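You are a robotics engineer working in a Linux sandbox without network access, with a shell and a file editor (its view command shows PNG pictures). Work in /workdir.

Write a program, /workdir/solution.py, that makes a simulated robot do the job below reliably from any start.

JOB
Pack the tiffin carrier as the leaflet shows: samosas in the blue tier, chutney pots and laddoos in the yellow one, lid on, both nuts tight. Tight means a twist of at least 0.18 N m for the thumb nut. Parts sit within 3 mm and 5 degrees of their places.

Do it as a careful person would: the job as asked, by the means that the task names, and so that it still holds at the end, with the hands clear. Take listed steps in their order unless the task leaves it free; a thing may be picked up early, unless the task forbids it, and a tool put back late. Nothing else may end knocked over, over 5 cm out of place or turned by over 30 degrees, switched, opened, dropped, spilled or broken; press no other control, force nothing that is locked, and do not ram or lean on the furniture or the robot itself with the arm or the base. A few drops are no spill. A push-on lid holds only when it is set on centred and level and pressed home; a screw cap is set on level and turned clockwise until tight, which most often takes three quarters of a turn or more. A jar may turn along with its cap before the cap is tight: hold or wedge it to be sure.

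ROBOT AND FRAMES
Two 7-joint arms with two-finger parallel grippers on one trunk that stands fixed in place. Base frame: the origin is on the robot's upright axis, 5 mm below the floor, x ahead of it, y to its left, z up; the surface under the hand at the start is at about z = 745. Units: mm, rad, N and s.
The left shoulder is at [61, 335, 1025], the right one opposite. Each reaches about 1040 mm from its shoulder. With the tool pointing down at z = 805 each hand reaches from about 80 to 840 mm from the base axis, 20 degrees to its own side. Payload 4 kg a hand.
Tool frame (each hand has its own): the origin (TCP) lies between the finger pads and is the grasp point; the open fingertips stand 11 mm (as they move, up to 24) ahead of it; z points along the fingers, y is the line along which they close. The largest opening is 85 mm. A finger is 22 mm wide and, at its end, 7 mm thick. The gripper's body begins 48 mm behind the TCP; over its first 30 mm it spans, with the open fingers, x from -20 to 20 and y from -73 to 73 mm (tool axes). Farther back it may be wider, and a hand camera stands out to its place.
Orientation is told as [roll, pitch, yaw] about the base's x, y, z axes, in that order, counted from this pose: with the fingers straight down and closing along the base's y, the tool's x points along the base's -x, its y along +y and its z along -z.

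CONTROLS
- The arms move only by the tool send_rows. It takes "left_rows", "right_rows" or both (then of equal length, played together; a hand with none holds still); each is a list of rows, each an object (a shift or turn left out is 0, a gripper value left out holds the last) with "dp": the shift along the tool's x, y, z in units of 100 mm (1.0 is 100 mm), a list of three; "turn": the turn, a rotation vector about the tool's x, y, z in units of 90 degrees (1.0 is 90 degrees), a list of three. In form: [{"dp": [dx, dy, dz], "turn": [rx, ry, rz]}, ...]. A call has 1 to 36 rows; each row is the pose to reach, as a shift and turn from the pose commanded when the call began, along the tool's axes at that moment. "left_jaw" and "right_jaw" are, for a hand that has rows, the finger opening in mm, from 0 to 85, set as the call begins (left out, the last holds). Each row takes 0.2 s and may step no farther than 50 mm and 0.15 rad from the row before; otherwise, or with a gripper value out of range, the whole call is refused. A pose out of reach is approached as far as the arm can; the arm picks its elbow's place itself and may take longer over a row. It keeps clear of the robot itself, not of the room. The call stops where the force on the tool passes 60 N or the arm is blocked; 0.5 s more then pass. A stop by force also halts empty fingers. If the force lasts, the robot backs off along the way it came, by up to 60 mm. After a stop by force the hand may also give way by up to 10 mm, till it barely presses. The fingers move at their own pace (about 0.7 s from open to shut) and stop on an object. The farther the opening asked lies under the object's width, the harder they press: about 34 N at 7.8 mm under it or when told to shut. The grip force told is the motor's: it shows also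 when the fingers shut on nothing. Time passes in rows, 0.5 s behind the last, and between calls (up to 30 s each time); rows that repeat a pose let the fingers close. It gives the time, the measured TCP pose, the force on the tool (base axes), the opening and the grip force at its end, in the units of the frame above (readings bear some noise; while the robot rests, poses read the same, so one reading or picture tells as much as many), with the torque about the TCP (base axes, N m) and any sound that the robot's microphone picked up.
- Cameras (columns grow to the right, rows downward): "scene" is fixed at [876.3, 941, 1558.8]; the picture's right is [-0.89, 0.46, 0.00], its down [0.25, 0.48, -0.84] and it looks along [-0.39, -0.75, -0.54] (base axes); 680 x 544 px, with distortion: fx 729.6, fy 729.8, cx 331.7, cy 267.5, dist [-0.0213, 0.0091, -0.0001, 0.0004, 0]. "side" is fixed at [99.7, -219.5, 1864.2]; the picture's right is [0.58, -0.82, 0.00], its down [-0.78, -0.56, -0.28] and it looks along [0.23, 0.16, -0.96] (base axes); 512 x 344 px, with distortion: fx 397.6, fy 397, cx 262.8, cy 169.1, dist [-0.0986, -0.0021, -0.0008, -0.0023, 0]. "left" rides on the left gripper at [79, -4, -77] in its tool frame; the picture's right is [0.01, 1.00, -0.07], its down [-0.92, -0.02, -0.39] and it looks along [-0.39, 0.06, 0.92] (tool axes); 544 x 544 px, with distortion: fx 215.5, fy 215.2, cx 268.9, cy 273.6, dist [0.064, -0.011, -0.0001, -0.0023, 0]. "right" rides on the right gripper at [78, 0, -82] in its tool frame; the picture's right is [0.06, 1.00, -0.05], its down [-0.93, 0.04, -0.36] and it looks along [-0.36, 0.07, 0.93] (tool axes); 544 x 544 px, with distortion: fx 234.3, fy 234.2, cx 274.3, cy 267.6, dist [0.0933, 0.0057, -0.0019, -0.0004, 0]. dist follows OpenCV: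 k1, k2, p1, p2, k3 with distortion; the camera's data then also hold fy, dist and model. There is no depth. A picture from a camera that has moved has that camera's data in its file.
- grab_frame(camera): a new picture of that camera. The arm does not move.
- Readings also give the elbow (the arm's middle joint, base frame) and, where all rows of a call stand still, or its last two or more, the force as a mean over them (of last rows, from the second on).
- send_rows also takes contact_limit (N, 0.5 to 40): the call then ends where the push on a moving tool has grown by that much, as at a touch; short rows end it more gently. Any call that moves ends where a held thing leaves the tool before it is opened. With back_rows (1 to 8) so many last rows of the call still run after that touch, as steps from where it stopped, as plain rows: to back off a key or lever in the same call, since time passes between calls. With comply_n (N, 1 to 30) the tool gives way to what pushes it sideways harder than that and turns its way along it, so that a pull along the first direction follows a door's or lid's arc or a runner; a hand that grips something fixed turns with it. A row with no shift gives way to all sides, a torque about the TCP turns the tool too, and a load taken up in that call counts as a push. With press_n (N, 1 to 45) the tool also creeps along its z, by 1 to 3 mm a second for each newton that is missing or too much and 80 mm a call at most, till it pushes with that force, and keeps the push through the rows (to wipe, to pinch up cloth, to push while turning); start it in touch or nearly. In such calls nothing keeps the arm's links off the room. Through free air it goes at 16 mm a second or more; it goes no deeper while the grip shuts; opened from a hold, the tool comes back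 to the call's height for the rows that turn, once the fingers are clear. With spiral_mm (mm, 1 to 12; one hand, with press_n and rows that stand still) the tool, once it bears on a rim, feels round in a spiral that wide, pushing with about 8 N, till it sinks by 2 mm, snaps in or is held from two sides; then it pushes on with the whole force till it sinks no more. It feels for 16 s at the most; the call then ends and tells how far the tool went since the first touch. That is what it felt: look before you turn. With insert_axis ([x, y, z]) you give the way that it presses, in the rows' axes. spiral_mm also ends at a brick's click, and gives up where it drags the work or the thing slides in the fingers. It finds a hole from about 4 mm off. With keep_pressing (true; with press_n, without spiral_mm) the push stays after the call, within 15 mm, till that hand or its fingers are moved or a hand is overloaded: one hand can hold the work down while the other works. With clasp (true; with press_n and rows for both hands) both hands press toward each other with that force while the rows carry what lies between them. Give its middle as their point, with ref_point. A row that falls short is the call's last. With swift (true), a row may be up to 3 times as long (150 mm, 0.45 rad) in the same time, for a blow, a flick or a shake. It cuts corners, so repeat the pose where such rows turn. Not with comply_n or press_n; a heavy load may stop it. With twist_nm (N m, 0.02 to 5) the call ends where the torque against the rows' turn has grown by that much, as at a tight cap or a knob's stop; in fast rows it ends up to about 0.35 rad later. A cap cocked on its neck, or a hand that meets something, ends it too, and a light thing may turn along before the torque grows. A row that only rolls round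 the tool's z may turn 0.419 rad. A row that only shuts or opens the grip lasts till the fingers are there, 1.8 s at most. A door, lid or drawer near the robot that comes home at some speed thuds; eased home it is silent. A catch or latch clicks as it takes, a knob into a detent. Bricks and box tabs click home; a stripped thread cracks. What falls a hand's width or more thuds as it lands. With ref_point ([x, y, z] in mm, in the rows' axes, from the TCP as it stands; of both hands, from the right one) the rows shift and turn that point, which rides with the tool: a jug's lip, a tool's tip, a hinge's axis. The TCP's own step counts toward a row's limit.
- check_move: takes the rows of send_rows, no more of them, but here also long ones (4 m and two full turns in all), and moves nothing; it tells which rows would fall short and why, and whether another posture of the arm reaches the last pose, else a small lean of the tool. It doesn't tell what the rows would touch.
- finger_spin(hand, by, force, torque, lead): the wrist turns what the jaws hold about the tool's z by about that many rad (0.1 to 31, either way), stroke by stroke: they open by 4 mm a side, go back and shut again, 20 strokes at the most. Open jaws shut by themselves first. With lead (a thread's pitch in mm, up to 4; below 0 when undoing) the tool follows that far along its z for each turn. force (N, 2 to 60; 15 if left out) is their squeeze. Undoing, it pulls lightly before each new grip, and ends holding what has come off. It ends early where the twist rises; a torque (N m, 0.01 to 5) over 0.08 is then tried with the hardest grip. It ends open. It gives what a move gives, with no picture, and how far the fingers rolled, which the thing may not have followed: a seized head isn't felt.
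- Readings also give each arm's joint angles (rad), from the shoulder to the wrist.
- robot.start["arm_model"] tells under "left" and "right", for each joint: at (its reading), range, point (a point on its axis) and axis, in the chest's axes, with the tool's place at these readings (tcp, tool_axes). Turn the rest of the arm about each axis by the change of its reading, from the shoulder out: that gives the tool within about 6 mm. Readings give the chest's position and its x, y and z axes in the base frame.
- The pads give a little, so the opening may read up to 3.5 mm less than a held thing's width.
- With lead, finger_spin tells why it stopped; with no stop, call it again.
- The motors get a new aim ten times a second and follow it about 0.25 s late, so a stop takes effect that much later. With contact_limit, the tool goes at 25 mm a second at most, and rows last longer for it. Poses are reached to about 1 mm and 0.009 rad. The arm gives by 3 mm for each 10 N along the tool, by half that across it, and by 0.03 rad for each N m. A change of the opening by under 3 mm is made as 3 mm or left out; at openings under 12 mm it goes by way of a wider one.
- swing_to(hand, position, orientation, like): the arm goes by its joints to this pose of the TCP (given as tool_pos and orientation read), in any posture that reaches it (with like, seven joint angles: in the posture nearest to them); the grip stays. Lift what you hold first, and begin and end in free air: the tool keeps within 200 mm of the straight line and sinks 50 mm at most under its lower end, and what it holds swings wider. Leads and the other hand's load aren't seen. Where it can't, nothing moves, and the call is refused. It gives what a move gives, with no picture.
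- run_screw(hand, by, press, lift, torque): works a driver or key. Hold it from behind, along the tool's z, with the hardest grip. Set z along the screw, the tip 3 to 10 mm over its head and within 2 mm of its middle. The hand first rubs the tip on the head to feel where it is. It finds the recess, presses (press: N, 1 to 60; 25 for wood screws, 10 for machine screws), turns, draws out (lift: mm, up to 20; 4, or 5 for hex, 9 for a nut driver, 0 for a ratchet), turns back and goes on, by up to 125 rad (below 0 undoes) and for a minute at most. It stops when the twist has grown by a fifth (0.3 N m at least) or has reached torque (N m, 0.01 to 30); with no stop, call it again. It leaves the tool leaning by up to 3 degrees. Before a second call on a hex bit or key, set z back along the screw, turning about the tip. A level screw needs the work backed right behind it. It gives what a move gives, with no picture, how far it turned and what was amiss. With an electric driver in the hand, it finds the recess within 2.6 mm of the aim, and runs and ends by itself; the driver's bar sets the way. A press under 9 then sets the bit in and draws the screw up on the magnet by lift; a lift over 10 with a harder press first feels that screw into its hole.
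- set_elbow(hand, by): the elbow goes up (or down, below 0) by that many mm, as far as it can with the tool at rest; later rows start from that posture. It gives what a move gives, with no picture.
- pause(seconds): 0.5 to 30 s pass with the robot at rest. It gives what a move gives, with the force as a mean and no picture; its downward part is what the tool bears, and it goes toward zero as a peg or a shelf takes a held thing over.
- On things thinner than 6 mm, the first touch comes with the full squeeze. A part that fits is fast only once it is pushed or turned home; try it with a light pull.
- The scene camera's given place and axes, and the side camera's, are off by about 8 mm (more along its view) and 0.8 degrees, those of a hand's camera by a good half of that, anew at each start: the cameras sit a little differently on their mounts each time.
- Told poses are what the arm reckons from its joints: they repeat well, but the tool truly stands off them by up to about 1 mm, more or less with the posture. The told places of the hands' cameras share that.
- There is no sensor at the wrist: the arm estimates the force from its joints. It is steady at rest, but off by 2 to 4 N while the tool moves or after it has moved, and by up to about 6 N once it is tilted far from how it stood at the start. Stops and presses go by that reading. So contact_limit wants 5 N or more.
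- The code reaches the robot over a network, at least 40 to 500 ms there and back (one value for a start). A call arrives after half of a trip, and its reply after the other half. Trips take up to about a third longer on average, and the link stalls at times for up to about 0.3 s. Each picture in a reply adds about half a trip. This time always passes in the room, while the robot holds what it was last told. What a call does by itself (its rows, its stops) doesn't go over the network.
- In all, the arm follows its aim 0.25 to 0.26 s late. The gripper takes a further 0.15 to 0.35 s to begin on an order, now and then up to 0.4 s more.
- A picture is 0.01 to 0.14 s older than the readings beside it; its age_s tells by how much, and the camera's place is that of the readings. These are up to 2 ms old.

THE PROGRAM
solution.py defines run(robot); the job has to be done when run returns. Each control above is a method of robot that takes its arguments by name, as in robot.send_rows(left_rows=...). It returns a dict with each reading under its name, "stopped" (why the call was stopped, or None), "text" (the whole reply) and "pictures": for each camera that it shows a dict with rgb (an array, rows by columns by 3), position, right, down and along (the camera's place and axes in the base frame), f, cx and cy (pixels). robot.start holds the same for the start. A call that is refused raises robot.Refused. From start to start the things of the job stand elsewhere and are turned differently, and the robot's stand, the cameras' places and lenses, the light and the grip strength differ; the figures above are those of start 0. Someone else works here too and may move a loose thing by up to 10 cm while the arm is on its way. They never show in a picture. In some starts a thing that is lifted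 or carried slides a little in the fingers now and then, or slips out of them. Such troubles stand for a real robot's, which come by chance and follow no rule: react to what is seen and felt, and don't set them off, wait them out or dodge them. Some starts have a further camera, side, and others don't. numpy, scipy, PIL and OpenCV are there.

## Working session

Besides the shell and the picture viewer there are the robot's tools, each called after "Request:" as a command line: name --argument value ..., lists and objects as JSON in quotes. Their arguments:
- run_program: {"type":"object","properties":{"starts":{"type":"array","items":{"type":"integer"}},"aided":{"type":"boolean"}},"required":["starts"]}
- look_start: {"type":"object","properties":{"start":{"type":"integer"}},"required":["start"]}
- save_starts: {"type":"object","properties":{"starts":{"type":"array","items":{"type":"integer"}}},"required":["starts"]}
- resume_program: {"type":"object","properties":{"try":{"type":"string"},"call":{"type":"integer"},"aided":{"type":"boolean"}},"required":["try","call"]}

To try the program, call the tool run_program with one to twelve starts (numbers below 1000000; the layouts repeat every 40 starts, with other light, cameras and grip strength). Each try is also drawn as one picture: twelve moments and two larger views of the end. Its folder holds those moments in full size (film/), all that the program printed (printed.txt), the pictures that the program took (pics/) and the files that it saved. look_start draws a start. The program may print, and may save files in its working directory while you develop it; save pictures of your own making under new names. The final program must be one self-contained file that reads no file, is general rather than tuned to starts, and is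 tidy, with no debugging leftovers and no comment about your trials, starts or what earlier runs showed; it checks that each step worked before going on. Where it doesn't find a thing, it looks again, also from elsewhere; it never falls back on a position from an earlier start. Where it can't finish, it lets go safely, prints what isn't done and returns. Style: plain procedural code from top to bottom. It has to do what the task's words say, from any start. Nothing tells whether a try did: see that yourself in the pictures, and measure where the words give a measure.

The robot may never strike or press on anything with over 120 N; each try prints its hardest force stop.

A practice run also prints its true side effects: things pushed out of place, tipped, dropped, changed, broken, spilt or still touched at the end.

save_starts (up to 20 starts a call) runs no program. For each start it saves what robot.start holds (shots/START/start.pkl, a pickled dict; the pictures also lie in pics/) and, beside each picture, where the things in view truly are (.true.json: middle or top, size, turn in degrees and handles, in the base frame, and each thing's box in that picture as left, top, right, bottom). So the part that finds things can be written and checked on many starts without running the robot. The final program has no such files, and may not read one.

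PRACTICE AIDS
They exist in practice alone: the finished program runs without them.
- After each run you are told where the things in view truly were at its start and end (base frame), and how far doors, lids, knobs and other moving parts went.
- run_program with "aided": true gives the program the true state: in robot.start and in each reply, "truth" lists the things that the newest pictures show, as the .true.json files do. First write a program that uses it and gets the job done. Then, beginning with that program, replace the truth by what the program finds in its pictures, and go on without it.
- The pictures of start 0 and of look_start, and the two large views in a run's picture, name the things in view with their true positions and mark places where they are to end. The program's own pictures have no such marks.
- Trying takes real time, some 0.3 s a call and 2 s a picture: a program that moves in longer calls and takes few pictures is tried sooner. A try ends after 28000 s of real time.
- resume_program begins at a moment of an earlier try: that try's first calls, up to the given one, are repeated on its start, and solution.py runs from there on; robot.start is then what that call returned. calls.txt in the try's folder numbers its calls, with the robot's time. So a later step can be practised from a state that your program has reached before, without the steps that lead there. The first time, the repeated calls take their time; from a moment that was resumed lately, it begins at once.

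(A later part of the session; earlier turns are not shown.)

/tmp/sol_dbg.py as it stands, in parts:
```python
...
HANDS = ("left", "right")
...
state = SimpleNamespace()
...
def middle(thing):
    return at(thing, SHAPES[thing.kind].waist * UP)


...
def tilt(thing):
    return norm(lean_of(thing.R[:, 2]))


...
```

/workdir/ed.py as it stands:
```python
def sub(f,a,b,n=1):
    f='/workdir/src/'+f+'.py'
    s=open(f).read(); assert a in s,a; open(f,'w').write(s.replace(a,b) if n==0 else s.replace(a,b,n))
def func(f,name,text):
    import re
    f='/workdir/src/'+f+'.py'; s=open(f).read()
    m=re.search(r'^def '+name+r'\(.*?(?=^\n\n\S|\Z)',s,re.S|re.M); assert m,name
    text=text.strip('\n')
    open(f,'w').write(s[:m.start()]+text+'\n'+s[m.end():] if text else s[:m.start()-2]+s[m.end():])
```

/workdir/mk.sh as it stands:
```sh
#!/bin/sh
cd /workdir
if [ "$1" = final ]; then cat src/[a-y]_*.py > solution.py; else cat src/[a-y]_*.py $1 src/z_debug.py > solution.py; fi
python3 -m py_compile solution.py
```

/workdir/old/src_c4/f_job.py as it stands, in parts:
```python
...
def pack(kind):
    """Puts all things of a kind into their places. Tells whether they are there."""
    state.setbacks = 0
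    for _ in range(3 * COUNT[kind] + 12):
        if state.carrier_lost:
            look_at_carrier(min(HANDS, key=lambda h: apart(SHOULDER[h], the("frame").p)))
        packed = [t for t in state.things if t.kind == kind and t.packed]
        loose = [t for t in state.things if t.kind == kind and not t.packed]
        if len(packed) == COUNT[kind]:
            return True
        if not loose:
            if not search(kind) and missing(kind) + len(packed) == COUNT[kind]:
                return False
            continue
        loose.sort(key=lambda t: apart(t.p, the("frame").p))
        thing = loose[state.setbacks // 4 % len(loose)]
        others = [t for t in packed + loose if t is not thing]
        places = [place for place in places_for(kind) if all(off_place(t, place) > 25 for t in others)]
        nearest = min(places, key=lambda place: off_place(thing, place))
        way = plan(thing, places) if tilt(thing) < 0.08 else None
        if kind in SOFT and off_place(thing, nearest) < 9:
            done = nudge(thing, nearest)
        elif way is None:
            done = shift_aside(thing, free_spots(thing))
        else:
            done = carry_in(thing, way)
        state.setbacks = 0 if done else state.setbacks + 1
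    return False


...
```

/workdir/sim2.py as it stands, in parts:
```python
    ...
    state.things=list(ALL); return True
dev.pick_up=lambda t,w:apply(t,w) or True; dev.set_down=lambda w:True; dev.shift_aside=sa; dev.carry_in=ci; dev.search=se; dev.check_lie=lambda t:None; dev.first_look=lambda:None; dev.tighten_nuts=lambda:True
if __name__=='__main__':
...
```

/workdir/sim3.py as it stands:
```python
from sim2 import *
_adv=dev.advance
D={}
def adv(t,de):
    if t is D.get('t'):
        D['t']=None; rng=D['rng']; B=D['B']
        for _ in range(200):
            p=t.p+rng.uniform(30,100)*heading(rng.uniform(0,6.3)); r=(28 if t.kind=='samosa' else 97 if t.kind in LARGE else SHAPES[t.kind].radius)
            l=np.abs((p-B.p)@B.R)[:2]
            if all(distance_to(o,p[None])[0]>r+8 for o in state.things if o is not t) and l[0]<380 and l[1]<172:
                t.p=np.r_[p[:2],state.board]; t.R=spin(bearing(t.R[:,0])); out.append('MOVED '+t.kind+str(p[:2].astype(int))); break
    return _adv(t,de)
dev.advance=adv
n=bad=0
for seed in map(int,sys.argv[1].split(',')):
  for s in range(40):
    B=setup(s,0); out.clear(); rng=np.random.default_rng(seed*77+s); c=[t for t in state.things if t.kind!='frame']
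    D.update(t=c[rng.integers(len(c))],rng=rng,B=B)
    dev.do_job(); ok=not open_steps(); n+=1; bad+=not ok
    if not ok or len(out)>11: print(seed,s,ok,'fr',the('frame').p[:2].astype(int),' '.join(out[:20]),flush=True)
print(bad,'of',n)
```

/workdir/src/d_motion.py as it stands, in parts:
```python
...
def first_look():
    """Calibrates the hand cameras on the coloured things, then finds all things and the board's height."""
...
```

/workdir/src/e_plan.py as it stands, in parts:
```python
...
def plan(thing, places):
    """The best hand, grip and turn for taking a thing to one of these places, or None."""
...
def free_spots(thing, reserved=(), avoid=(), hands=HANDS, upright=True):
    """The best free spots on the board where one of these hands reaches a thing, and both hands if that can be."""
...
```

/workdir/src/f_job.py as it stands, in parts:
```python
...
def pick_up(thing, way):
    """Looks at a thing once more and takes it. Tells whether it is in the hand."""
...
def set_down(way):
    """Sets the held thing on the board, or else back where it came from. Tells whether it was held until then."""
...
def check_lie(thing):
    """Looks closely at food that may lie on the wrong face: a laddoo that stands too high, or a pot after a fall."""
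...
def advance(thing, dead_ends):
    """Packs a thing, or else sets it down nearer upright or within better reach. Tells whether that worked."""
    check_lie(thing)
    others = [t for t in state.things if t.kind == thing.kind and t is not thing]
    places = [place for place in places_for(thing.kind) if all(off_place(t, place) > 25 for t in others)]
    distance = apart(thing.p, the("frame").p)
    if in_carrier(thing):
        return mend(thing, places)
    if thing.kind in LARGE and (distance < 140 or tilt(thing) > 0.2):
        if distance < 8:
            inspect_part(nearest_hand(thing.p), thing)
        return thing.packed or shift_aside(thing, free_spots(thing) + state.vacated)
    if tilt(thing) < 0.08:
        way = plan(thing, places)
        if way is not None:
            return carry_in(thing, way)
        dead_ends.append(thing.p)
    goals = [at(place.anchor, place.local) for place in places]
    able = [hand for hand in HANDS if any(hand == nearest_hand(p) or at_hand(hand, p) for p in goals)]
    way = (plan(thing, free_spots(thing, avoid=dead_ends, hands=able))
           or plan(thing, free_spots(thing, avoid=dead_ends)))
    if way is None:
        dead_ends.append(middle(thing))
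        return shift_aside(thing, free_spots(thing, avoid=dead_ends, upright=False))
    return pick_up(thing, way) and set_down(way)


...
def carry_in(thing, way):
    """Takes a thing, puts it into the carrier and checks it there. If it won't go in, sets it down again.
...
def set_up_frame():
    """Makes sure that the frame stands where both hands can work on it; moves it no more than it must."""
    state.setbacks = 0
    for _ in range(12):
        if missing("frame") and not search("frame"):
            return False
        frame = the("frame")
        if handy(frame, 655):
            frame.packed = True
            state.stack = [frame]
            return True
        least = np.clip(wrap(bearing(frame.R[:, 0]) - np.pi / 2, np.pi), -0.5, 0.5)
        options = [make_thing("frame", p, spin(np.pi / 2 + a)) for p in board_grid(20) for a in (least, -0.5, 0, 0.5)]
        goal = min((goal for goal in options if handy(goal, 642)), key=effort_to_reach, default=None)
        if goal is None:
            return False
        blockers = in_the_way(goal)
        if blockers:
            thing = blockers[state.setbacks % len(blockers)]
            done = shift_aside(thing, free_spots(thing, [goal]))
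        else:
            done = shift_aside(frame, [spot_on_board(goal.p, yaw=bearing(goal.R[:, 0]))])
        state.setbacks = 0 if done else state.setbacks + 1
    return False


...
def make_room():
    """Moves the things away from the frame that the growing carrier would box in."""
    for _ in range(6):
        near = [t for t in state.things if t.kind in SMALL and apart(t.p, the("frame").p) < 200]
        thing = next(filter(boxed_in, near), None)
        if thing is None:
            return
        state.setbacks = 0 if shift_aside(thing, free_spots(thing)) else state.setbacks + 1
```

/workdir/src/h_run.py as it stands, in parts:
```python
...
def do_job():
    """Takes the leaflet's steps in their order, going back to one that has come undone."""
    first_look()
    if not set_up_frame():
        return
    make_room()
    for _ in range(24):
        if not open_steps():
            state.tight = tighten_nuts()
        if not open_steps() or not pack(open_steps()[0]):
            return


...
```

```bash
cd /workdir && cat > t2.py <<'E'
from ed import *
func('f_job','shift_aside','''def move_to(thing, *choices):
    """Moves a thing to a spot on the board, from the first of these lists that allows it. Tells whether it is there."""
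    way = next(filter(None, (plan(thing, places) for places in choices)), None)
    return way is not None and pick_up(thing, way) and set_down(way)


def shift_aside(thing, reserved=(), avoid=(), hands=HANDS):
    """Moves a thing to a free spot: if that can be, upright and where one of these hands reaches it."""
    return move_to(thing, free_spots(thing, reserved, avoid, hands), free_spots(thing, reserved, avoid),
                   free_spots(thing, reserved, avoid, upright=False))
''')
sub('f_job','''shift_aside(thing, free_spots(thing) + state.vacated)''','''move_to(thing, free_spots(thing) + state.vacated)''')
sub('f_job','''    if tilt(thing) < 0.08:
        way = plan(thing, places)
        if way is not None:
            return carry_in(thing, way)
        dead_ends.append(thing.p)
''','''    way = plan(thing, places) if tilt(thing) < 0.08 else None
    if way is not None:
        return carry_in(thing, way)
    dead_ends.append(thing.p)
''')
sub('f_job','''    way = (plan(thing, free_spots(thing, avoid=dead_ends, hands=able))
           or plan(thing, free_spots(thing, avoid=dead_ends)))
    if way is None:
        dead_ends.append(middle(thing))
        return shift_aside(thing, free_spots(thing, avoid=dead_ends, upright=False))
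    return pick_up(thing, way) and set_down(way)
''','''    return shift_aside(thing, avoid=dead_ends, hands=able)
''')
sub('f_job','''shift_aside(thing, free_spots(thing, [goal]))''','''shift_aside(thing, reserved=[goal])''')
sub('f_job','''shift_aside(frame, [spot''','''move_to(frame, [spot''')
sub('f_job','''shift_aside(thing, free_spots(thing)) else''','''shift_aside(thing) else''')
sub('h_run','''    first_look()
''','''    first_look()
    for thing in state.things:
        check_lie(thing)
''')
E
python3 t2.py; sed -i 's/dev.shift_aside=sa/dev.move_to=sa/' sim2.py; python3 t1.py | cut -c1-80 | awk '{print $NF}' | tr '\n' ' '; sed -n 405,449p src/c_vision.py; (python3 sim2.py 0,1 | tail -12) & (python3 sim2.py 3,5 | tail) & (python3 sim3.py 1,2 | tail -4); wait
```

```text
'Tr'] 'Tl'] 'Tl'] ['Tl'] 'Tl'] 'Tr'] ['Tr'] ['Tl'] 'Tl'] ['Tl'] ['Tl'] ['Tl'] ['Tl'] 'Tr'] 'Tl'] ['Tr'] 'Tr'] ['Tl'] ['Tl'] 'Tl'] -125]t'] ['Tl'] 'Tr'] ['Tr'] ['Tr'] 'Tl'] 'Tr'] ['Tr'] ['Tr'] 'Tr'] 75]t'] ['Tr'] 'Tl'] ['Tl'] ['Tr'] 'Tl'] 'Tr'] ['Tr'] 'Tl'] ['Tr'] # ---------------------------------------------------------------- how laddoos and pots lie

LADDOO_RESTS = np.radians([0, 43, 74, 102, 138, 170])


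def off_floor(thing):
    """How high a thing's lowest point is over the nearest surface that could bear it."""
    floors = [at(t, TIER_FLOOR * UP)[2] for t in state.things if t.kind in TIERS and apart(t.p, thing.p) < TIER_INSIDE]
    return min((lowest(thing) - z for z in floors or (state.board, state.board - BOARD_THICKNESS)), key=abs)


def outline_misfit(thing, pics):
    """How far the edges stray from a thing's outline, in mm, whatever its place and size in each picture."""
    errors = []
    for pic in pics:
        scale = pixels_per_mm(pic, thing.p)
        _, normals, _, offsets, found = find_edges(thing, pic, 3.5 * scale)
        if found.sum() > 25:
            terms = np.c_[normals[found], np.ones(found.sum())]
            errors.append(np.abs(offsets[found] - terms @ np.linalg.pinv(terms) @ offsets[found]).mean() / scale)
    return np.mean(errors or [1.0])


def find_lie(laddoo, pics):
    """Tells from its outlines on which of its faces a laddoo rests, and where its top points."""
    upright = turned(laddoo, -lean_of(laddoo.R[:, 2]))
    options = []
    for angle in LADDOO_RESTS:
        ways = np.linspace(0, 2 * np.pi, int(1 + 24 * np.sin(angle)), endpoint=False)
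        best = min((turned(upright, angle * heading(a)) for a in ways), key=lambda t: outline_misfit(t, pics))
        best = min((turned(best, a * UP) for a in np.linspace(-0.15, 0.15, 11)), key=lambda t: outline_misfit(t, pics))
        fit([best], pics, (3, 2, 1.5))
        options.append(best)
    best = min(options, key=lambda t: outline_misfit(t, pics) + 0.025 * min(abs(off_floor(t)), 3))
    laddoo.p, laddoo.R = best.p, best.R


def find_pot_lid(pot, pics):
    """Tells which end of a pot is its lid, which is of a purer green than the cup."""
    points = at(pot, lathe([(8, SHAPES["pot"].height)], sides=8))
    colours = [np.median(sample(pic.image, project(pic, points)[None], cv2.INTER_LINEAR)[0], 0)
               for pic in pics if in_view(pic, points).all()]
    if colours and all(red > 0.7 * green for red, green, _ in colours):
        other_way = refined(make_thing("pot", points.mean(0), pot.R * [1, -1, -1]), pics)
        pot.p, pot.R = other_way.p, other_way.R
0 of 80
0 of 80
0 28 True [ 636 -140] fr [599  10] 2s *sam:r15 *fra:r16 *nut:l46/0.4
0 29 True [ 493 -171] fr [ 511 -124] 3s *fra:r14 *pot:l15 *nut:r40/0.2
0 31 True [427 -23] fr [457 -28] 2s *pot:l18/0.2
0 32 True [525 -37] fr [559 -31] 1s *nut:r38/0.4
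0 33 True [ 472 -114] fr [527 -98] 1s *sam:r24/0.1
0 34 True [ 650 -121] fr [587 -24] 3s *sam:r27/0.2 *pot:r14 *fra:r16 *nut:r50/0.2 *pot:l26/0.1 lid:l34/0.1
0 35 True [ 599 -155] fr [ 528 -102] 3s *sam:r13 *fra:r15 *sam:r45/0.2 *nut:r33/0.2
0 36 True [652 -70] fr [607   4] 2s *sam:r15 *fra:r31/0.2 *pot:l15 *nut:l55/0.2 *nut:r51/0.4
0 37 True [639 -82] fr [591 -19] 2s *lad:r18 *fra:r15 *lad:l37/0.2 lid:r40/0.1 *nut:r46/0.4
0 38 True [411 -28] fr [454 -13] 2s *lad:l18/0.2
0 39 True [532 -73] fr [563 -60] 2s *fra:r14
0 of 80
```

```bash
cd /workdir && python3 lint.py; ./mk.sh; ls runs | sed 's/.*start//' | sort -n | uniq | tr '\n' ' '
```

```text
undefined run error
0 1 2 3 4 5 6 7 8 9 10 11 12 13 14 15 17 20 21 22 23 24 25 26 27 28 29 30 31 32 33 34 35 36 37 38 39 41 42 44 45 46 47 48 49 50 51 53 54 55 56 58 59 60 61 62 63 64 65 66 67 68 69 74 75 76 77 81 82 86 89 90 92 93 94 95 97 99 100 103 105 109 115 120 122 124 125 130 131 133 136 137 139 144 146 149 162 170 250 257 267 268 
```

Request:
run_program --starts '[74,76,400,401,402,403,404,405,406,407]' --aided true

```text
start 74: the program ran to its end; ended at 1584 s after 1145 calls; force stops 0; side effects: none; picture: runs/068_start74/film.png
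truly, at the start (base frame, mm): tiffin frame middle [702.0, -118.0, 794.0], turned 150.0 degrees; blue tier middle [557.0, -377.0, 761.0], turned 60.0 degrees; yellow tier middle [784.0, -416.0, 761.0], turned 68.0 degrees; samosa middle [521.0, 72.0, 751.0], turned -120.0 degrees; samosa middle [581.0, -42.0, 751.0], turned -12.0 degrees; samosa middle [530.0, -137.0, 751.0], turned 164.0 degrees; samosa middle [745.0, -258.0, 751.0], turned 153.0 degrees; chutney pot middle [507.0, -33.0, 757.0], turned -62.0 degrees; laddoo middle [555.0, 246.0, 756.0], turned 162.0 degrees; chutney pot middle [620.0, 286.0, 754.0], turned -76.0 degrees; laddoo middle [514.0, 148.0, 756.0], turned 98.0 degrees; tiffin lid middle [747.0, 148.0, 760.0], turned 137.0 degrees; thumb nut middle [685.0, -9.0, 748.0], turned -134.0 degrees; thumb nut middle [682.0, -247.0, 748.0], turned -150.0 degrees; grey pastry board middle [650.0, -121.0, 737.0], turned -92.0 degrees
truly, at the end (base frame, mm): tiffin frame middle [562.0, -65.0, 794.0], turned 119.0 degrees; blue tier middle [562.0, -65.0, 769.0], turned 119.0 degrees; yellow tier middle [562.0, -65.0, 809.0], turned -61.0 degrees; samosa middle [515.0, -51.0, 763.0], turned 72.0 degrees; samosa middle [608.0, -79.0, 763.0], turned -105.0 degrees; samosa middle [547.0, -112.0, 763.0], turned 163.0 degrees; samosa middle [567.0, -26.0, 763.0], turned 103.0 degrees; chutney pot middle [604.0, -78.0, 808.0], turned -161.0 degrees; laddoo middle [574.0, -24.0, 808.0], turned 91.0 degrees; chutney pot middle [519.0, -52.0, 808.0], turned 40.0 degrees; laddoo middle [548.0, -107.0, 808.0], turned 89.0 degrees; tiffin lid middle [561.0, -65.0, 848.0], turned 119.0 degrees; thumb nut middle [520.0, 12.0, 842.0], turned -6.0 degrees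; thumb nut middle [603.0, -141.0, 842.0], turned 14.0 degrees; grey pastry board middle [650.0, -121.0, 737.0], turned -92.0 degrees
The tiffin carrier is packed and both nuts are tight.
cpu 33 (-468.0, 1142) (446.9, 1) {'elbow!': 6, 'pick_up!': 1, 'set_down': 5, 'settle': 17}

start 76: the program ran to its end; ended at 2086 s after 1466 calls; force stops 0; side effects: none; picture: runs/068_start76/film.png
truly, at the start (base frame, mm): tiffin frame middle [710.0, -57.0, 812.0], turned -74.0 degrees; blue tier middle [761.0, -353.0, 778.0], turned -70.0 degrees; yellow tier middle [581.0, -364.0, 778.0], turned -90.0 degrees; samosa middle [500.0, 87.0, 768.0], turned 136.0 degrees; samosa middle [541.0, -25.0, 768.0], turned 39.0 degrees; samosa middle [533.0, -96.0, 768.0], turned 159.0 degrees; samosa middle [548.0, -211.0, 768.0], turned -114.0 degrees; chutney pot middle [545.0, 317.0, 771.0], turned -160.0 degrees; laddoo middle [470.0, 353.0, 766.0], turned 73.0 degrees; chutney pot middle [559.0, 189.0, 773.0], turned -107.0 degrees; laddoo middle [542.0, 241.0, 773.0], turned -33.0 degrees; tiffin lid middle [723.0, 190.0, 777.0], turned -45.0 degrees; thumb nut middle [612.0, 115.0, 764.0], turned -131.0 degrees; thumb nut middle [854.0, -93.0, 757.0], turned -52.0 degrees; grey pastry board middle [652.0, -70.0, 753.0], turned -85.0 degrees
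truly, at the end (base frame, mm): tiffin frame middle [608.0, 5.0, 812.0], turned -76.0 degrees; blue tier middle [608.0, 6.0, 785.0], turned -76.0 degrees; yellow tier middle [607.0, 6.0, 826.0], turned -76.0 degrees; samosa middle [623.0, 44.0, 779.0], turned 90.0 degrees; samosa middle [592.0, -32.0, 779.0], turned -89.0 degrees; samosa middle [650.0, -20.0, 779.0], turned -121.0 degrees; samosa middle [565.0, 30.0, 779.0], turned 60.0 degrees; chutney pot middle [646.0, -17.0, 826.0], turned -30.0 degrees; laddoo middle [584.0, -32.0, 825.0], turned 29.0 degrees; chutney pot middle [568.0, 29.0, 826.0], turned 103.0 degrees; laddoo middle [630.0, 44.0, 825.0], turned -12.0 degrees; tiffin lid middle [608.0, 6.0, 867.0], turned -76.0 degrees; thumb nut middle [586.0, 91.0, 860.0], turned -135.0 degrees; thumb nut middle [630.0, -81.0, 860.0], turned -104.0 degrees; grey pastry board middle [652.0, -70.0, 753.0], turned -85.0 degrees
The tiffin carrier is packed and both nuts are tight.
cpu 37 (-533.0, 1452) (599.0, 1194) {'set_down': 9, 'settle': 17, 'nudge!': 1, 'elbow!': 5, 'look_round': 1, 'pick_up!': 1}

start 400: the program ran to its end; ended at 1193 s after 809 calls; force stops 0; side effects: none; picture: runs/068_start400/film.png
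truly, at the start (base frame, mm): tiffin frame middle [513.0, -122.0, 806.0], turned -82.0 degrees; blue tier middle [537.0, -426.0, 772.0], turned -41.0 degrees; yellow tier middle [366.0, -422.0, 772.0], turned 84.0 degrees; samosa middle [333.0, 4.0, 763.0], turned -77.0 degrees; samosa middle [344.0, -71.0, 763.0], turned -90.0 degrees; samosa middle [323.0, 114.0, 763.0], turned -137.0 degrees; samosa middle [339.0, -248.0, 763.0], turned -57.0 degrees; chutney pot middle [416.0, 216.0, 768.0], turned 120.0 degrees; laddoo middle [334.0, 292.0, 760.0], turned -80.0 degrees; chutney pot middle [316.0, 178.0, 768.0], turned -73.0 degrees; laddoo middle [611.0, -20.0, 768.0], turned 145.0 degrees; tiffin lid middle [548.0, 97.0, 772.0], turned -47.0 degrees; thumb nut middle [411.0, -9.0, 760.0], turned 142.0 degrees; thumb nut middle [371.0, -181.0, 760.0], turned -52.0 degrees; grey pastry board middle [461.0, -151.0, 749.0], turned -89.0 degrees; tiffin carrier leaflet middle [795.0, -168.0, 889.0], turned -90.0 degrees
truly, at the end (base frame, mm): tiffin frame middle [512.0, -123.0, 806.0], turned -82.0 degrees; blue tier middle [512.0, -122.0, 780.0], turned -82.0 degrees; yellow tier middle [512.0, -123.0, 820.0], turned 98.0 degrees; samosa middle [494.0, -157.0, 774.0], turned -97.0 degrees; samosa middle [551.0, -153.0, 774.0], turned -128.0 degrees; samosa middle [474.0, -92.0, 774.0], turned 52.0 degrees; samosa middle [540.0, -83.0, 774.0], turned -36.0 degrees; chutney pot middle [477.0, -97.0, 819.0], turned 82.0 degrees; laddoo middle [537.0, -88.0, 819.0], turned -81.0 degrees; chutney pot middle [547.0, -148.0, 819.0], turned -55.0 degrees; laddoo middle [486.0, -157.0, 819.0], turned 134.0 degrees; tiffin lid middle [513.0, -123.0, 859.0],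 turned -82.0 degrees; thumb nut middle [500.0, -38.0, 852.0], turned 137.0 degrees; thumb nut middle [525.0, -208.0, 852.0], turned -136.0 degrees; grey pastry board middle [461.0, -151.0, 749.0], turned -89.0 degrees; tiffin carrier leaflet middle [795.0, -168.0, 889.0], turned -90.0 degrees
The tiffin carrier is packed and both nuts are tight.
cpu 30 (-502.1, 767) (424.9, 11) {'elbow!': 3, 'settle': 15}

start 401: the program ran to its end; ended at 1467 s after 937 calls; force stops 0; side effects: none; picture: runs/068_start401/film.png
truly, at the start (base frame, mm): tiffin frame middle [645.0, -99.0, 811.0], turned -85.0 degrees; blue tier middle [700.0, -450.0, 777.0], turned -176.0 degrees; yellow tier middle [670.0, 224.0, 777.0], turned -4.0 degrees; samosa middle [466.0, 78.0, 767.0], turned -121.0 degrees; samosa middle [487.0, -37.0, 767.0], turned -140.0 degrees; samosa middle [471.0, -124.0, 767.0], turned 28.0 degrees; samosa middle [470.0, -216.0, 767.0], turned -141.0 degrees; chutney pot middle [554.0, 135.0, 772.0], turned -83.0 degrees; laddoo middle [526.0, 326.0, 765.0], turned 171.0 degrees; chutney pot middle [431.0, 180.0, 772.0], turned -36.0 degrees; laddoo middle [428.0, 276.0, 772.0], turned -144.0 degrees; tiffin lid middle [478.0, -338.0, 776.0], turned -159.0 degrees; thumb nut middle [527.0, 48.0, 763.0], turned 72.0 degrees; thumb nut middle [751.0, -81.0, 763.0], turned -89.0 degrees; grey pastry board middle [591.0, -88.0, 752.0], turned -90.0 degrees
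truly, at the end (base frame, mm): tiffin frame middle [590.0, -34.0, 811.0], turned -86.0 degrees; blue tier middle [589.0, -34.0, 785.0], turned -86.0 degrees; yellow tier middle [590.0, -34.0, 826.0], turned -86.0 degrees; samosa middle [559.0, -61.0, 779.0], turned 18.0 degrees; samosa middle [562.0, -3.0, 779.0], turned -69.0 degrees; samosa middle [619.0, -8.0, 779.0], turned -161.0 degrees; chutney pot middle [555.0, -4.0, 825.0], turned 157.0 degrees; laddoo middle [560.0, -68.0, 825.0], turned 141.0 degrees; chutney pot middle [624.0, -65.0, 825.0], turned -95.0 degrees; laddoo middle [619.0, -1.0, 825.0], turned -170.0 degrees; tiffin lid middle [590.0, -34.0, 867.0], turned -86.0 degrees; thumb nut middle [596.0, -124.0, 860.0], turned 131.0 degrees; thumb nut middle [584.0, 55.0, 860.0], turned 74.0 degrees; grey pastry board middle [591.0, -88.0, 752.0], turned -90.0 degrees
The tiffin carrier is packed and both nuts are tight.
cpu 34 (-502.1, 923) (429.9, 10) {'set_down': 5, 'settle': 15, 'elbow!': 2}

start 402: the program ran to its end; ended at 2537 s after 2026 calls; force stops 0; side effects: none; picture: runs/068_start402/film.png
truly, at the start (base frame, mm): tiffin frame middle [555.0, -103.0, 794.0], turned -95.0 degrees; blue tier middle [599.0, 239.0, 761.0], turned -109.0 degrees; yellow tier middle [584.0, -441.0, 761.0], turned 33.0 degrees; samosa middle [415.0, 59.0, 752.0], turned 168.0 degrees; samosa middle [430.0, -44.0, 752.0], turned -15.0 degrees; samosa middle [388.0, -141.0, 752.0], turned 13.0 degrees; samosa middle [405.0, -240.0, 752.0], turned -170.0 degrees; chutney pot middle [525.0, 65.0, 757.0], turned -158.0 degrees; laddoo middle [596.0, 58.0, 757.0], turned -153.0 degrees; chutney pot middle [392.0, 243.0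, 757.0], turned -88.0 degrees; laddoo middle [448.0, 319.0, 750.0], turned -163.0 degrees; tiffin lid middle [360.0, -409.0, 761.0], turned -111.0 degrees; thumb nut middle [374.0, 120.0, 748.0], turned 138.0 degrees; thumb nut middle [629.0, -166.0, 748.0], turned 99.0 degrees; grey pastry board middle [479.0, -118.0, 737.0], turned -91.0 degrees; tiffin carrier leaflet middle [838.0, 6.0, 861.0], turned -93.0 degrees
truly, at the end (base frame, mm): tiffin frame middle [544.0, -88.0, 794.0], turned -96.0 degrees; blue tier middle [544.0, -88.0, 769.0], turned -96.0 degrees; yellow tier middle [544.0, -88.0, 809.0], turned 84.0 degrees; samosa middle [516.0, -117.0, 763.0], turned -109.0 degrees; samosa middle [571.0, -59.0, 763.0], turned 72.0 degrees; samosa middle [572.0, -115.0, 763.0], turned -23.0 degrees; samosa middle [515.0, -61.0, 763.0], turned 158.0 degrees; chutney pot middle [571.0, -122.0, 808.0], turned -156.0 degrees; laddoo middle [510.0, -114.0, 808.0], turned 172.0 degrees; chutney pot middle [516.0, -54.0, 808.0], turned -96.0 degrees; laddoo middle [577.0, -59.0, 808.0], turned -58.0 degrees; tiffin lid middle [544.0, -88.0, 848.0], turned -95.0 degrees; thumb nut middle [553.0, -2.0, 841.0], turned 69.0 degrees; thumb nut middle [535.0, -174.0, 841.0], turned 22.0 degrees; grey pastry board middle [479.0, -118.0, 737.0], turned -91.0 degrees
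The tiffin carrier is packed and both nuts are tight.
cpu 33 (-480.0, 32) (480.9, 1575) {'elbow!': 9, 'set_down': 3, 'settle': 15, 'look_round': 1, 'put_into_carrier!': 1, 'unwind': 1}

start 403: the program ran to its end; ended at 2183 s after 1199 calls; force stops 0; side effects: none; picture: runs/068_start403/film.png
truly, at the start (base frame, mm): tiffin frame middle [524.0, -133.0, 811.0], turned -93.0 degrees; blue tier middle [531.0, -395.0, 777.0], turned 58.0 degrees; yellow tier middle [361.0, -394.0, 777.0], turned 88.0 degrees; samosa middle [663.0, -64.0, 767.0], turned -83.0 degrees; samosa middle [399.0, -98.0, 767.0], turned 158.0 degrees; samosa middle [348.0, -218.0, 767.0], turned -109.0 degrees; samosa middle [652.0, -250.0, 762.0], turned 5.0 degrees; chutney pot middle [358.0, 120.0, 773.0], turned -138.0 degrees; laddoo middle [421.0, 14.0, 773.0], turned 110.0 degrees; chutney pot middle [418.0, 264.0, 773.0], turned -171.0 degrees; laddoo middle [448.0, 164.0, 773.0], turned 95.0 degrees; tiffin lid middle [568.0, 116.0, 777.0], turned 140.0 degrees; thumb nut middle [567.0, -1.0, 764.0], turned -66.0 degrees; thumb nut middle [635.0, -156.0, 764.0], turned 144.0 degrees; grey pastry board middle [474.0, -118.0, 753.0], turned -95.0 degrees; tiffin carrier leaflet middle [831.0, -109.0, 878.0], turned -90.0 degrees
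truly, at the end (base frame, mm): tiffin frame middle [522.0, -110.0, 811.0], turned -93.0 degrees; blue tier middle [521.0, -110.0, 785.0], turned 87.0 degrees; yellow tier middle [522.0, -111.0, 826.0], turned 87.0 degrees; samosa middle [552.0, -138.0, 779.0], turned -19.0 degrees; samosa middle [491.0, -83.0, 779.0], turned 162.0 degrees; samosa middle [555.0, -85.0, 779.0], turned -166.0 degrees; samosa middle [485.0, -143.0, 779.0], turned 133.0 degrees; chutney pot middle [552.0, -144.0, 825.0], turned 180.0 degrees; laddoo middle [489.0, -141.0, 825.0], turned 22.0 degrees; chutney pot middle [493.0, -77.0, 825.0], turned 142.0 degrees; laddoo middle [556.0, -82.0, 825.0], turned 133.0 degrees; tiffin lid middle [522.0, -110.0, 866.0], turned 87.0 degrees; thumb nut middle [526.0, -22.0, 859.0], turned -155.0 degrees; thumb nut middle [517.0, -198.0, 859.0], turned 154.0 degrees; grey pastry board middle [474.0, -118.0, 753.0], turned -95.0 degrees
The tiffin carrier is packed and both nuts are tight.
cpu 31 (-496.1, 1151) (476.1, 815) {'elbow!': 6, 'set_down': 4, 'settle': 29, 'feel_in!': 1, 'put_into_carrier!': 1, 'pick_up!': 2, 'locate!': 1}

start 404: the program ran to its end; ended at 1440 s after 941 calls; force stops 0; side effects: none; picture: runs/068_start404/film.png
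truly, at the start (base frame, mm): tiffin frame middle [550.0, -176.0, 801.0], turned 163.0 degrees; blue tier middle [297.0, -391.0, 766.0], turned 50.0 degrees; yellow tier middle [519.0, -462.0, 766.0], turned -95.0 degrees; samosa middle [349.0, -10.0, 756.0], turned -24.0 degrees; samosa middle [326.0, -78.0, 756.0], turned 146.0 degrees; samosa middle [323.0, -162.0, 756.0], turned -80.0 degrees; samosa middle [311.0, -247.0, 756.0], turned -56.0 degrees; chutney pot middle [374.0, 93.0, 762.0], turned -57.0 degrees; laddoo middle [435.0, 73.0, 762.0], turned -103.0 degrees; chutney pot middle [388.0, 186.0, 762.0], turned 165.0 degrees; laddoo middle [344.0, 315.0, 754.0], turned -58.0 degrees; tiffin lid middle [549.0, 91.0, 766.0], turned 117.0 degrees; thumb nut middle [510.0, -27.0, 753.0], turned 46.0 degrees; thumb nut middle [375.0, -277.0, 753.0], turned -97.0 degrees; grey pastry board middle [443.0, -139.0, 742.0], turned -96.0 degrees; tiffin carrier leaflet middle [775.0, -155.0, 873.0], turned -95.0 degrees
truly, at the end (base frame, mm): tiffin frame middle [497.0, -135.0, 801.0], turned -62.0 degrees; blue tier middle [497.0, -134.0, 774.0], turned 118.0 degrees; yellow tier middle [497.0, -134.0, 816.0], turned -62.0 degrees; samosa middle [491.0, -176.0, 768.0], turned -76.0 degrees; samosa middle [538.0, -143.0, 768.0], turned 14.0 degrees; samosa middle [459.0, -116.0, 768.0], turned -47.0 degrees; samosa middle [503.0, -93.0, 768.0], turned 103.0 degrees; chutney pot middle [541.0, -149.0, 816.0], turned -88.0 degrees; laddoo middle [511.0, -91.0, 815.0], turned -42.0 degrees; chutney pot middle [453.0, -121.0, 816.0], turned 136.0 degrees; laddoo middle [483.0, -177.0, 815.0], turned -145.0 degrees; tiffin lid middle [496.0, -134.0, 858.0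], turned 118.0 degrees; thumb nut middle [539.0, -215.0, 851.0], turned 21.0 degrees; thumb nut middle [454.0, -54.0, 851.0], turned -34.0 degrees; grey pastry board middle [443.0, -139.0, 742.0], turned -96.0 degrees; tiffin carrier leaflet middle [775.0, -155.0, 873.0], turned -95.0 degrees
The tiffin carrier is packed and both nuts are tight.
cpu 35 (-565.9, 369) (385.8, 15) {'elbow!': 6, 'set_down': 3, 'settle': 16, 'locate!': 1, 'pick_up!': 2}

start 405: the program ran to its end; ended at 1202 s after 797 calls; force stops 0; side effects: none; picture: runs/068_start405/film.png
truly, at the start (base frame, mm): tiffin frame middle [591.0, -16.0, 803.0], turned 170.0 degrees; blue tier middle [381.0, -284.0, 769.0], turned 122.0 degrees; yellow tier middle [569.0, -321.0, 769.0], turned 35.0 degrees; samosa middle [334.0, 91.0, 759.0], turned 107.0 degrees; samosa middle [401.0, 27.0, 759.0], turned -177.0 degrees; samosa middle [412.0, -86.0, 759.0], turned 35.0 degrees; samosa middle [364.0, -146.0, 759.0], turned -59.0 degrees; chutney pot middle [321.0, 165.0, 764.0], turned 17.0 degrees; laddoo middle [403.0, 368.0, 756.0], turned -150.0 degrees; chutney pot middle [353.0, 247.0, 764.0], turned -11.0 degrees; laddoo middle [303.0, 349.0, 756.0], turned 34.0 degrees; tiffin lid middle [529.0, 146.0, 768.0], turned -107.0 degrees; thumb nut middle [597.0, -174.0, 756.0], turned 30.0 degrees; thumb nut middle [526.0, -199.0, 756.0], turned 44.0 degrees; grey pastry board middle [454.0, -39.0, 744.0], turned -89.0 degrees; tiffin carrier leaflet middle [793.0, -40.0, 864.0], turned -91.0 degrees
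truly, at the end (base frame, mm): tiffin frame middle [570.0, -17.0, 803.0], turned -119.0 degrees; blue tier middle [571.0, -16.0, 777.0], turned 61.0 degrees; yellow tier middle [570.0, -17.0, 818.0], turned 61.0 degrees; samosa middle [607.0, 0.0, 771.0], turned 46.0 degrees; samosa middle [554.0, 21.0, 771.0], turned 135.0 degrees; samosa middle [576.0, -57.0, 771.0], turned 73.0 degrees; samosa middle [531.0, -23.0, 771.0], turned -16.0 degrees; chutney pot middle [583.0, -61.0, 817.0], turned 25.0 degrees; laddoo middle [527.0, -30.0, 817.0], turned 156.0 degrees; chutney pot middle [557.0, 27.0, 817.0], turned -29.0 degrees; laddoo middle [613.0, -5.0, 817.0], turned -4.0 degrees; tiffin lid middle [570.0, -16.0, 859.0], turned -118.0 degrees; thumb nut middle [613.0, 62.0, 852.0], turned 6.0 degrees; thumb nut middle [527.0, -95.0, 852.0], turned 5.0 degrees; grey pastry board middle [454.0, -39.0, 744.0], turned -89.0 degrees
The tiffin carrier is packed and both nuts are tight.
cpu 31 (-513.0, 784) (448.0, 2) {'elbow!': 4, 'set_down': 1, 'settle': 15, 'pick_up!': 2}

start 406: the program ran to its end; ended at 1647 s after 1090 calls; force stops 1, the hardest at 60 N; side effects: none; picture: runs/068_start406/film.png
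truly, at the start (base frame, mm): tiffin frame middle [538.0, 45.0, 804.0], turned -79.0 degrees; blue tier middle [419.0, -238.0, 771.0], turned 46.0 degrees; yellow tier middle [624.0, -209.0, 771.0], turned -77.0 degrees; samosa middle [374.0, 159.0, 762.0], turned 55.0 degrees; samosa middle [307.0, 188.0, 762.0], turned 95.0 degrees; samosa middle [359.0, -60.0, 762.0], turned -143.0 degrees; samosa middle [335.0, 108.0, 762.0], turned -100.0 degrees; chutney pot middle [413.0, 427.0, 764.0], turned -54.0 degrees; laddoo middle [279.0, 441.0, 760.0], turned -29.0 degrees; chutney pot middle [365.0, 295.0, 767.0], turned -23.0 degrees; laddoo middle [405.0, 257.0, 767.0], turned 3.0 degrees; tiffin lid middle [524.0, 300.0, 771.0], turned 98.0 degrees; thumb nut middle [320.0, 2.0, 758.0], turned -133.0 degrees; thumb nut middle [616.0, 187.0, 758.0], turned -42.0 degrees; grey pastry board middle [475.0, 27.0, 748.0], turned -82.0 degrees
truly, at the end (base frame, mm): tiffin frame middle [536.0, 44.0, 804.0], turned -80.0 degrees; blue tier middle [537.0, 45.0, 779.0], turned 100.0 degrees; yellow tier middle [536.0, 44.0, 818.0], turned -79.0 degrees; samosa middle [498.0, 72.0, 773.0], turned 55.0 degrees; samosa middle [554.0, 80.0, 773.0], turned 85.0 degrees; samosa middle [576.0, 16.0, 773.0], turned -127.0 degrees; samosa middle [520.0, 10.0, 773.0], turned -95.0 degrees; chutney pot middle [572.0, 20.0, 818.0], turned -9.0 degrees; laddoo middle [512.0, 8.0, 818.0], turned 26.0 degrees; chutney pot middle [500.0, 69.0, 818.0], turned 0.0 degrees; laddoo middle [561.0, 80.0, 818.0], turned 41.0 degrees; tiffin lid middle [536.0, 45.0, 858.0], turned 100.0 degrees; thumb nut middle [521.0, 129.0, 851.0], turned -155.0 degrees; thumb nut middle [552.0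, -41.0, 851.0], turned -99.0 degrees; grey pastry board middle [475.0, 27.0, 748.0], turned -82.0 degrees
The tiffin carrier is packed and both nuts are tight.
cpu 32 (-498.8, 1077) (550.9, 741) {'settle': 24, 'elbow!': 5, 'feel_in!': 1, 'look_round': 1, 'locate!': 2, 'put_into_carrier!': 1, 'locate_carrier!': 1, 'set_down': 4}

start 407: the program ran to its end; ended at 910 s after 766 calls; force stops 0; side effects: tiffin samosa broken; picture: runs/068_start407/film.png
truly, at the start (base frame, mm): tiffin frame middle [525.0, -53.0, 796.0], turned -71.0 degrees; blue tier middle [401.0, -359.0, 763.0], turned -14.0 degrees; yellow tier middle [582.0, -308.0, 763.0], turned 145.0 degrees; samosa middle [398.0, 48.0, 753.0], turned -158.0 degrees; samosa middle [336.0, -96.0, 753.0], turned -69.0 degrees; samosa middle [402.0, -115.0, 753.0], turned -102.0 degrees; samosa middle [335.0, -185.0, 753.0], turned 50.0 degrees; chutney pot middle [303.0, 190.0, 759.0], turned 72.0 degrees; laddoo middle [330.0, 121.0, 758.0], turned -66.0 degrees; chutney pot middle [322.0, -43.0, 759.0], turned -121.0 degrees; laddoo middle [419.0, 229.0, 758.0], turned -107.0 degrees; tiffin lid middle [577.0, 184.0, 762.0], turned -170.0 degrees; thumb nut middle [296.0, 259.0, 750.0], turned 4.0 degrees; thumb nut middle [632.0, 10.0, 750.0], turned 97.0 degrees; grey pastry board middle [477.0, -72.0, 739.0], turned -84.0 degrees; tiffin carrier leaflet middle [861.0, 12.0, 862.0], turned -86.0 degrees
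truly, at the end (base frame, mm): tiffin frame middle [524.0, -52.0, 796.0], turned -72.0 degrees; blue tier middle [525.0, -51.0, 771.0], turned -72.0 degrees; yellow tier middle [582.0, -308.0, 763.0], turned 145.0 degrees; samosa middle [480.0, -29.0, 765.0], turned 63.0 degrees; samosa middle [537.0, -13.0, 765.0], turned 93.0 degrees; samosa middle [503.0, -94.0, 765.0], turned 154.0 degrees; samosa middle [558.0, -75.0, 765.0], turned 123.0 degrees; chutney pot middle [303.0, 190.0, 759.0], turned 72.0 degrees; laddoo middle [330.0, 121.0, 758.0], turned -66.0 degrees; chutney pot middle [322.0, -43.0, 759.0], turned -121.0 degrees; laddoo middle [419.0, 229.0, 758.0], turned -107.0 degrees; tiffin lid middle [577.0, 184.0, 762.0], turned -170.0 degrees; thumb nut middle [296.0, 259.0, 750.0], turned 4.0 degrees; thumb nut middle [632.0, 10.0, 750.0], turned 97.0 degrees; grey pastry board middle [477.0, -72.0, 739.0], turned -84.0 degrees
Not done: the samosas in the blue tier; the yellow tier on the blue one; the chutney pots in the yellow tier; the laddoos in the yellow tier; the lid on; the nuts on their rods; both nuts tight
cpu 30 (-469.0, 766) (428.9, 11) {'elbow!': 2, 'settle': 7, 'nudge!': 2, 'push!': 2, 'pack!': 1}
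```

```bash
cd /workdir; python3 ev.py 068 | cut -c1-200; grep -n "inspect \|nudge\|push\|plan \|lift_gently" runs/068_start407/log.txt | cut -c1-330 | head -50
```

```text
068_start400 s 2.1/2 s 1.8/0 s 0.5/1 s 1.9/2 c 0.5/0 c 0.5/0 l 0.4/0 l 0.9/0
068_start401 s 0.4/1 s 1.5/2 s 1.3/1 s 1.3/1 c 1.4/0 c 0.8/0 l 0.6/0 l 0.1/0
068_start402 s 1.0/2 s 1.1/2 s 1.2/2 s 1.0/2 c 0.3/0 c 0.6/0 l 1.7/0 l 1.4/0
068_start403 s 0.8/1 s 0.9/0 s 0.5/1 s 2.0/2 c 0.3/0 c 0.6/0 l 0.5/0 l 0.7/0
068_start404 s 0.9/2 s 1.1/0 s 1.8/2 s 1.7/1 c 0.8/0 c 0.4/0 l 0.4/0 l 0.8/0
  call 239 s225 [ 2.  -2.1 -3.   0. ] -> [ 1.1 -1.2  1.   0. ]
068_start405 s 1.4/3 s 0.8/2 s 1.3/2 s 1.8/1 c 1.0/0 c 0.9/0 l 0.3/0 l 1.0/0
068_start406 s 0.7/0 s 1.7/2 s 1.1/1 s 1.2/1 c 0.6/0 c 0.7/0 l 0.6/0 l 0.3/0
068_start407 s 0.2/1 s 1.0/0 s 1.7/0 s 1.5/0
068_start74 s 0.7/1 s 0.1/2 s 1.6/0 s 1.6/1 c 0.7/0 c 1.0/0 l 0.8/0 l 1.0/0
  call 627 s135 [-1.   1.5 -4.   0. ] -> [ 0.8 -1.5  0.   0. ]
068_start76 s 0.8/0 s 1.1/0 s 1.0/1 s 0.8/1 c 0.6/0 c 0.4/0 l 0.8/0 l 0.4/0
  call 446 s225 [ 0.8 -1.   0.   0. ] -> [2.9 1.1 2.  0. ]
  call 507 s225 [2.9 1.1 2.  0. ] -> [-0.2  0.7  0.   0. ]
22:41 60 p18   plan blue[ 401.3 -358.1  742.7] y166.3 t0.0 s0.75 E[ 0.3  0.9 -0.2  0.3  0. ] [1] = way(right c16 cross lean0.00 to frame[524.6 -52.4 750.2]) 
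25:46 85 p20   inspect right  = True 
45:70 124 p26   plan samosa[ 396.2 -112.9  742.6] y107.8 t0.0 s0.94 E[-0.2  0.9  0.1 -0.2  0. ] [4] = way(right c58 samosa lean0.00 to blue[505.4 -89.9 754.7]) 
51:140 201 p28     lift_gently right 44.777115054198056 = [2] D0.25 0.4 0.3 0.4 0.2 0.4 0.4 0.2 0.4 0.5 L0.49
66:159 226 p35   inspect right = True [-1.   0.1 -0.5]P REL aim[ 0.6  0.2 -6.4] fall[0.2 0.4 7. ]
67:159 226 p35   plan samosa[396.   54.3 742.8] y52.4 t0.0 s0.91 E[0.2 1.  0.3 0.4 0. ] [3] = way(right c49 samosa lean0.00 to blue[486.4 -32.8 754.7]) 
71:314 390 p37     lift_gently right 44.777115054198056 = [2] D0.40 0.4 0.6 0.5 0.3 0.4 0.4 0.2 0.4 0.4 0.1 0.2 0.5 0.5 L0.37 0.6 0.4 0.4 0.5 0.3 0.3 0.4 0.3 0.6 L0.56
87:332 413 p44   inspect right = True [-1.   0.3 -0.4]P [ 0.6 -1.9 -0.4]- REL aim[ 0.3  0.9 -7.8] fall[-1.8  0.5  8.2]
88:332 413 p44   plan_nudge samosa[485.6 -30.  754.3] y-87.7 t0.0 s0.91 E[ 0.5  0.7 -0.2  0.3  0. ]  =  
89:332 413 p44   >nudge samosa[485.6 -30.  754.3] y-87.7 t0.0 s0.91 E[ 0.5  0.7 -0.2  0.3  0. ] 
97:490 582 p47     inspect right = True [-0.9  0.3 -0.4]P [-0.9 -2.8 -0.5]-
98:490 582 p47   nudge = False 0.1 0.1 0.1 0.1 0.1 0.1 0.2 0.3 0.0 0.2 0.1 0.1 0.1 0.1 0.0 0.1 0.0 0.1 0.1 0.0 0.3 0.3 0.1 0.9
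99:490 582 p47   plan_nudge samosa[488.2 -29.3 754.4] y-83.9 t7.7 s0.65 E[ 1.8  2.7 -0.2  3.1  0. ]  =  
100:490 582 p47   >nudge samosa[488.2 -29.3 754.4] y-83.9 t7.7 s0.65 E[ 1.8  2.7 -0.2  3.1  0. ] 
107:645 753 p50     inspect right = True [-1.   0.2 -0.8]P [ 0.8  0.7 -3.8]-
108:645 753 p50   nudge = False 0.1 0.0 0.0 0.1 0.1 0.1 0.1 0.1 0.1 0.1 0.1 0.1 0.1 0.0 0.0 0.0 0.1 0.1 0.1 0.1 0.3 0.2 1.4
109:645 753 p50   plan samosa[485.2 -32.2 750.7] y33.5 t16.3 s0.63 E[ 1.1  1.6 -4.2  0.5  0. ] [8] = None 
110:645 753 p50   plan_push samosa[485.2 -32.2 750.7] y33.5 t16.3 s0.63 E[ 1.1  1.6 -4.2  0.5  0. ]  = None 
111:645 753 p50   plan samosa[330.9 -97.7 742.9] y21.5 t0.0 s0.92 E[0.2 0.4 0.4 0.5 0. ] [2] = way(right c65 samosa lean0.00 to blue[543.6 -13.1 754.5]) 
115:671 780 p52     lift_gently right 44.777115054198056 = [2] D0.25 0.3 0.8 L0.59
132:692 810 p59   inspect right = True [-0.8  0.1 -0.7]P [-0.   0.4 -0.7]P [ 0.9  1.  -3.9]- REL aim[ 1.   0.5 -8.9] fall[-1.2 -0.1  9.6]
133:692 810 p59   plan samosa[485.2 -32.1 750.9] y33.5 t18.4 s0.72 E[ 1.2  2.1 -4.1  0.5  0. ] [8] = None 
134:692 810 p59   plan_push samosa[485.2 -32.1 750.9] y33.5 t18.4 s0.72 E[ 1.2  2.1 -4.1  0.5  0. ]  = None 
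135:692 810 p59   plan samosa[485.2 -32.1 750.9] y33.5 t18.4 s0.72 E[ 1.2  2.1 -4.1  0.5  0. ] [8] = None 
136:692 810 p59   plan_push samosa[485.2 -32.1 750.9] y33.5 t18.4 s0.72 E[ 1.2  2.1 -4.1  0.5  0. ]  = None 
137:692 810 p59   plan samosa[485.2 -32.1 750.9] y33.5 t18.4 s0.72 E[ 1.2  2.1 -4.1  0.5  0. ] [8] = None 
138:692 810 p59   plan_push samosa[485.2 -32.1 750.9] y33.5 t18.4 s0.72 E[ 1.2  2.1 -4.1  0.5  0. ]  = None 
139:692 810 p59   plan samosa[485.2 -32.1 750.9] y33.5 t18.4 s0.72 E[ 1.2  2.1 -4.1  0.5  0. ] [8] = None 
140:692 810 p59   plan_push samosa[485.2 -32.1 750.9] y33.5 t18.4 s0.72 E[ 1.2  2.1 -4.1  0.5  0. ]  = None 
141:692 810 p59   plan samosa[ 339.6 -188.4  742.7] y19.5 t0.0 s0.93 E[ 0.2  0.2  0.2 -0.5  0. ] [1] = way(right c70 samosa lean0.00 to blue[562.9 -69.7 754.8]) 
145:729 850 p61     lift_gently right 44.777115054198056 = [2] D0.25 0.6 L0.44 0.5 L0.69
163:747 871 p68   inspect right = True [-1.  -0.1 -1.1]P [-0.2 -0.6 -0.2]P [ 0.1  0.6 -0.8]P [ 1.   0.7 -3.5]- REL aim[  0.2   0.1 -10.8] fall[-0.4  0.6 11. ]
164:747 871 p68   plan samosa[485.5 -32.3 751.2] y33.3 t17.2 s0.64 E[ 1.9  1.2 -3.8  0.3  0. ] [8] = None 
165:747 871 p68   plan_push samosa[485.5 -32.3 751.2] y33.3 t17.2 s0.64 E[ 1.9  1.2 -3.8  0.3  0. ]  =  
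166:747 871 p68   >push samosa[485.5 -32.3 751.2] y33.3 t17.2 s0.64 E[ 1.9  1.2 -3.8  0.3  0. ] 
174:754 885 p70     inspect right = True [-1.   0.  -0.5]P [-0.  -0.7 -0.9]P [-0.   0.5 -0.7]P [ 1.1  2.3 -3.6]-
175:754 885 p70   push = False 
176:754 885 p70   plan samosa[484.5 -33.4 751. ] y31.8 t22.5 s0.70 E[ 1.2  1.1 -4.3 -1.2  0. ] [8] = None 
177:754 885 p70   plan_push samosa[484.5 -33.4 751. ] y31.8 t22.5 s0.70 E[ 1.2  1.1 -4.3 -1.2  0. ]  =  
178:754 885 p70   >push samosa[484.5 -33.4 751. ] y31.8 t22.5 s0.70 E[ 1.2  1.1 -4.3 -1.2  0. ] 
186:761 898 p72     inspect right = True [-0.9  0.1 -0.6]P [ 0.1 -0.6 -1.2]P [ 0.1  0.5 -1. ]P [ 1.3  2.4 -3.7]-
187:761 898 p72   push = False 
188:761 898 p72   plan samosa[484.3 -33.4 750.9] y31.4 t23.0 s0.70 E[ 1.9  1.3 -4.4 -1.6  0. ] [8] = None 
189:761 898 p72   plan_push samosa[484.3 -33.4 750.9] y31.4 t23.0 s0.70 E[ 1.9  1.3 -4.4 -1.6  0. ]  = None 
190:761 898 p72   plan samosa[484.3 -33.4 750.9] y31.4 t23.0 s0.70 E[ 1.9  1.3 -4.4 -1.6  0. ] [8] = None 
191:761 898 p72   plan_push samosa[484.3 -33.4 750.9] y31.4 t23.0 s0.70 E[ 1.9  1.3 -4.4 -1.6  0. ]  = None 
192:761 898 p72   plan samosa[484.3 -33.4 750.9] y31.4 t23.0 s0.70 E[ 1.9  1.3 -4.4 -1.6  0. ] [8] = None 
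193:761 898 p72   plan_push samosa[484.3 -33.4 750.9] y31.4 t23.0 s0.70 E[ 1.9  1.3 -4.4 -1.6  0. ]  = None 
194:761 898 p72   plan samosa[484.3 -33.4 750.9] y31.4 t23.0 s0.70 E[ 1.9  1.3 -4.4 -1.6  0. ] [8] = None 
195:761 898 p72   plan_push samosa[484.3 -33.4 750.9] y31.4 t23.0 s0.70 E[ 1.9  1.3 -4.4 -1.6  0. ]  = None 
```

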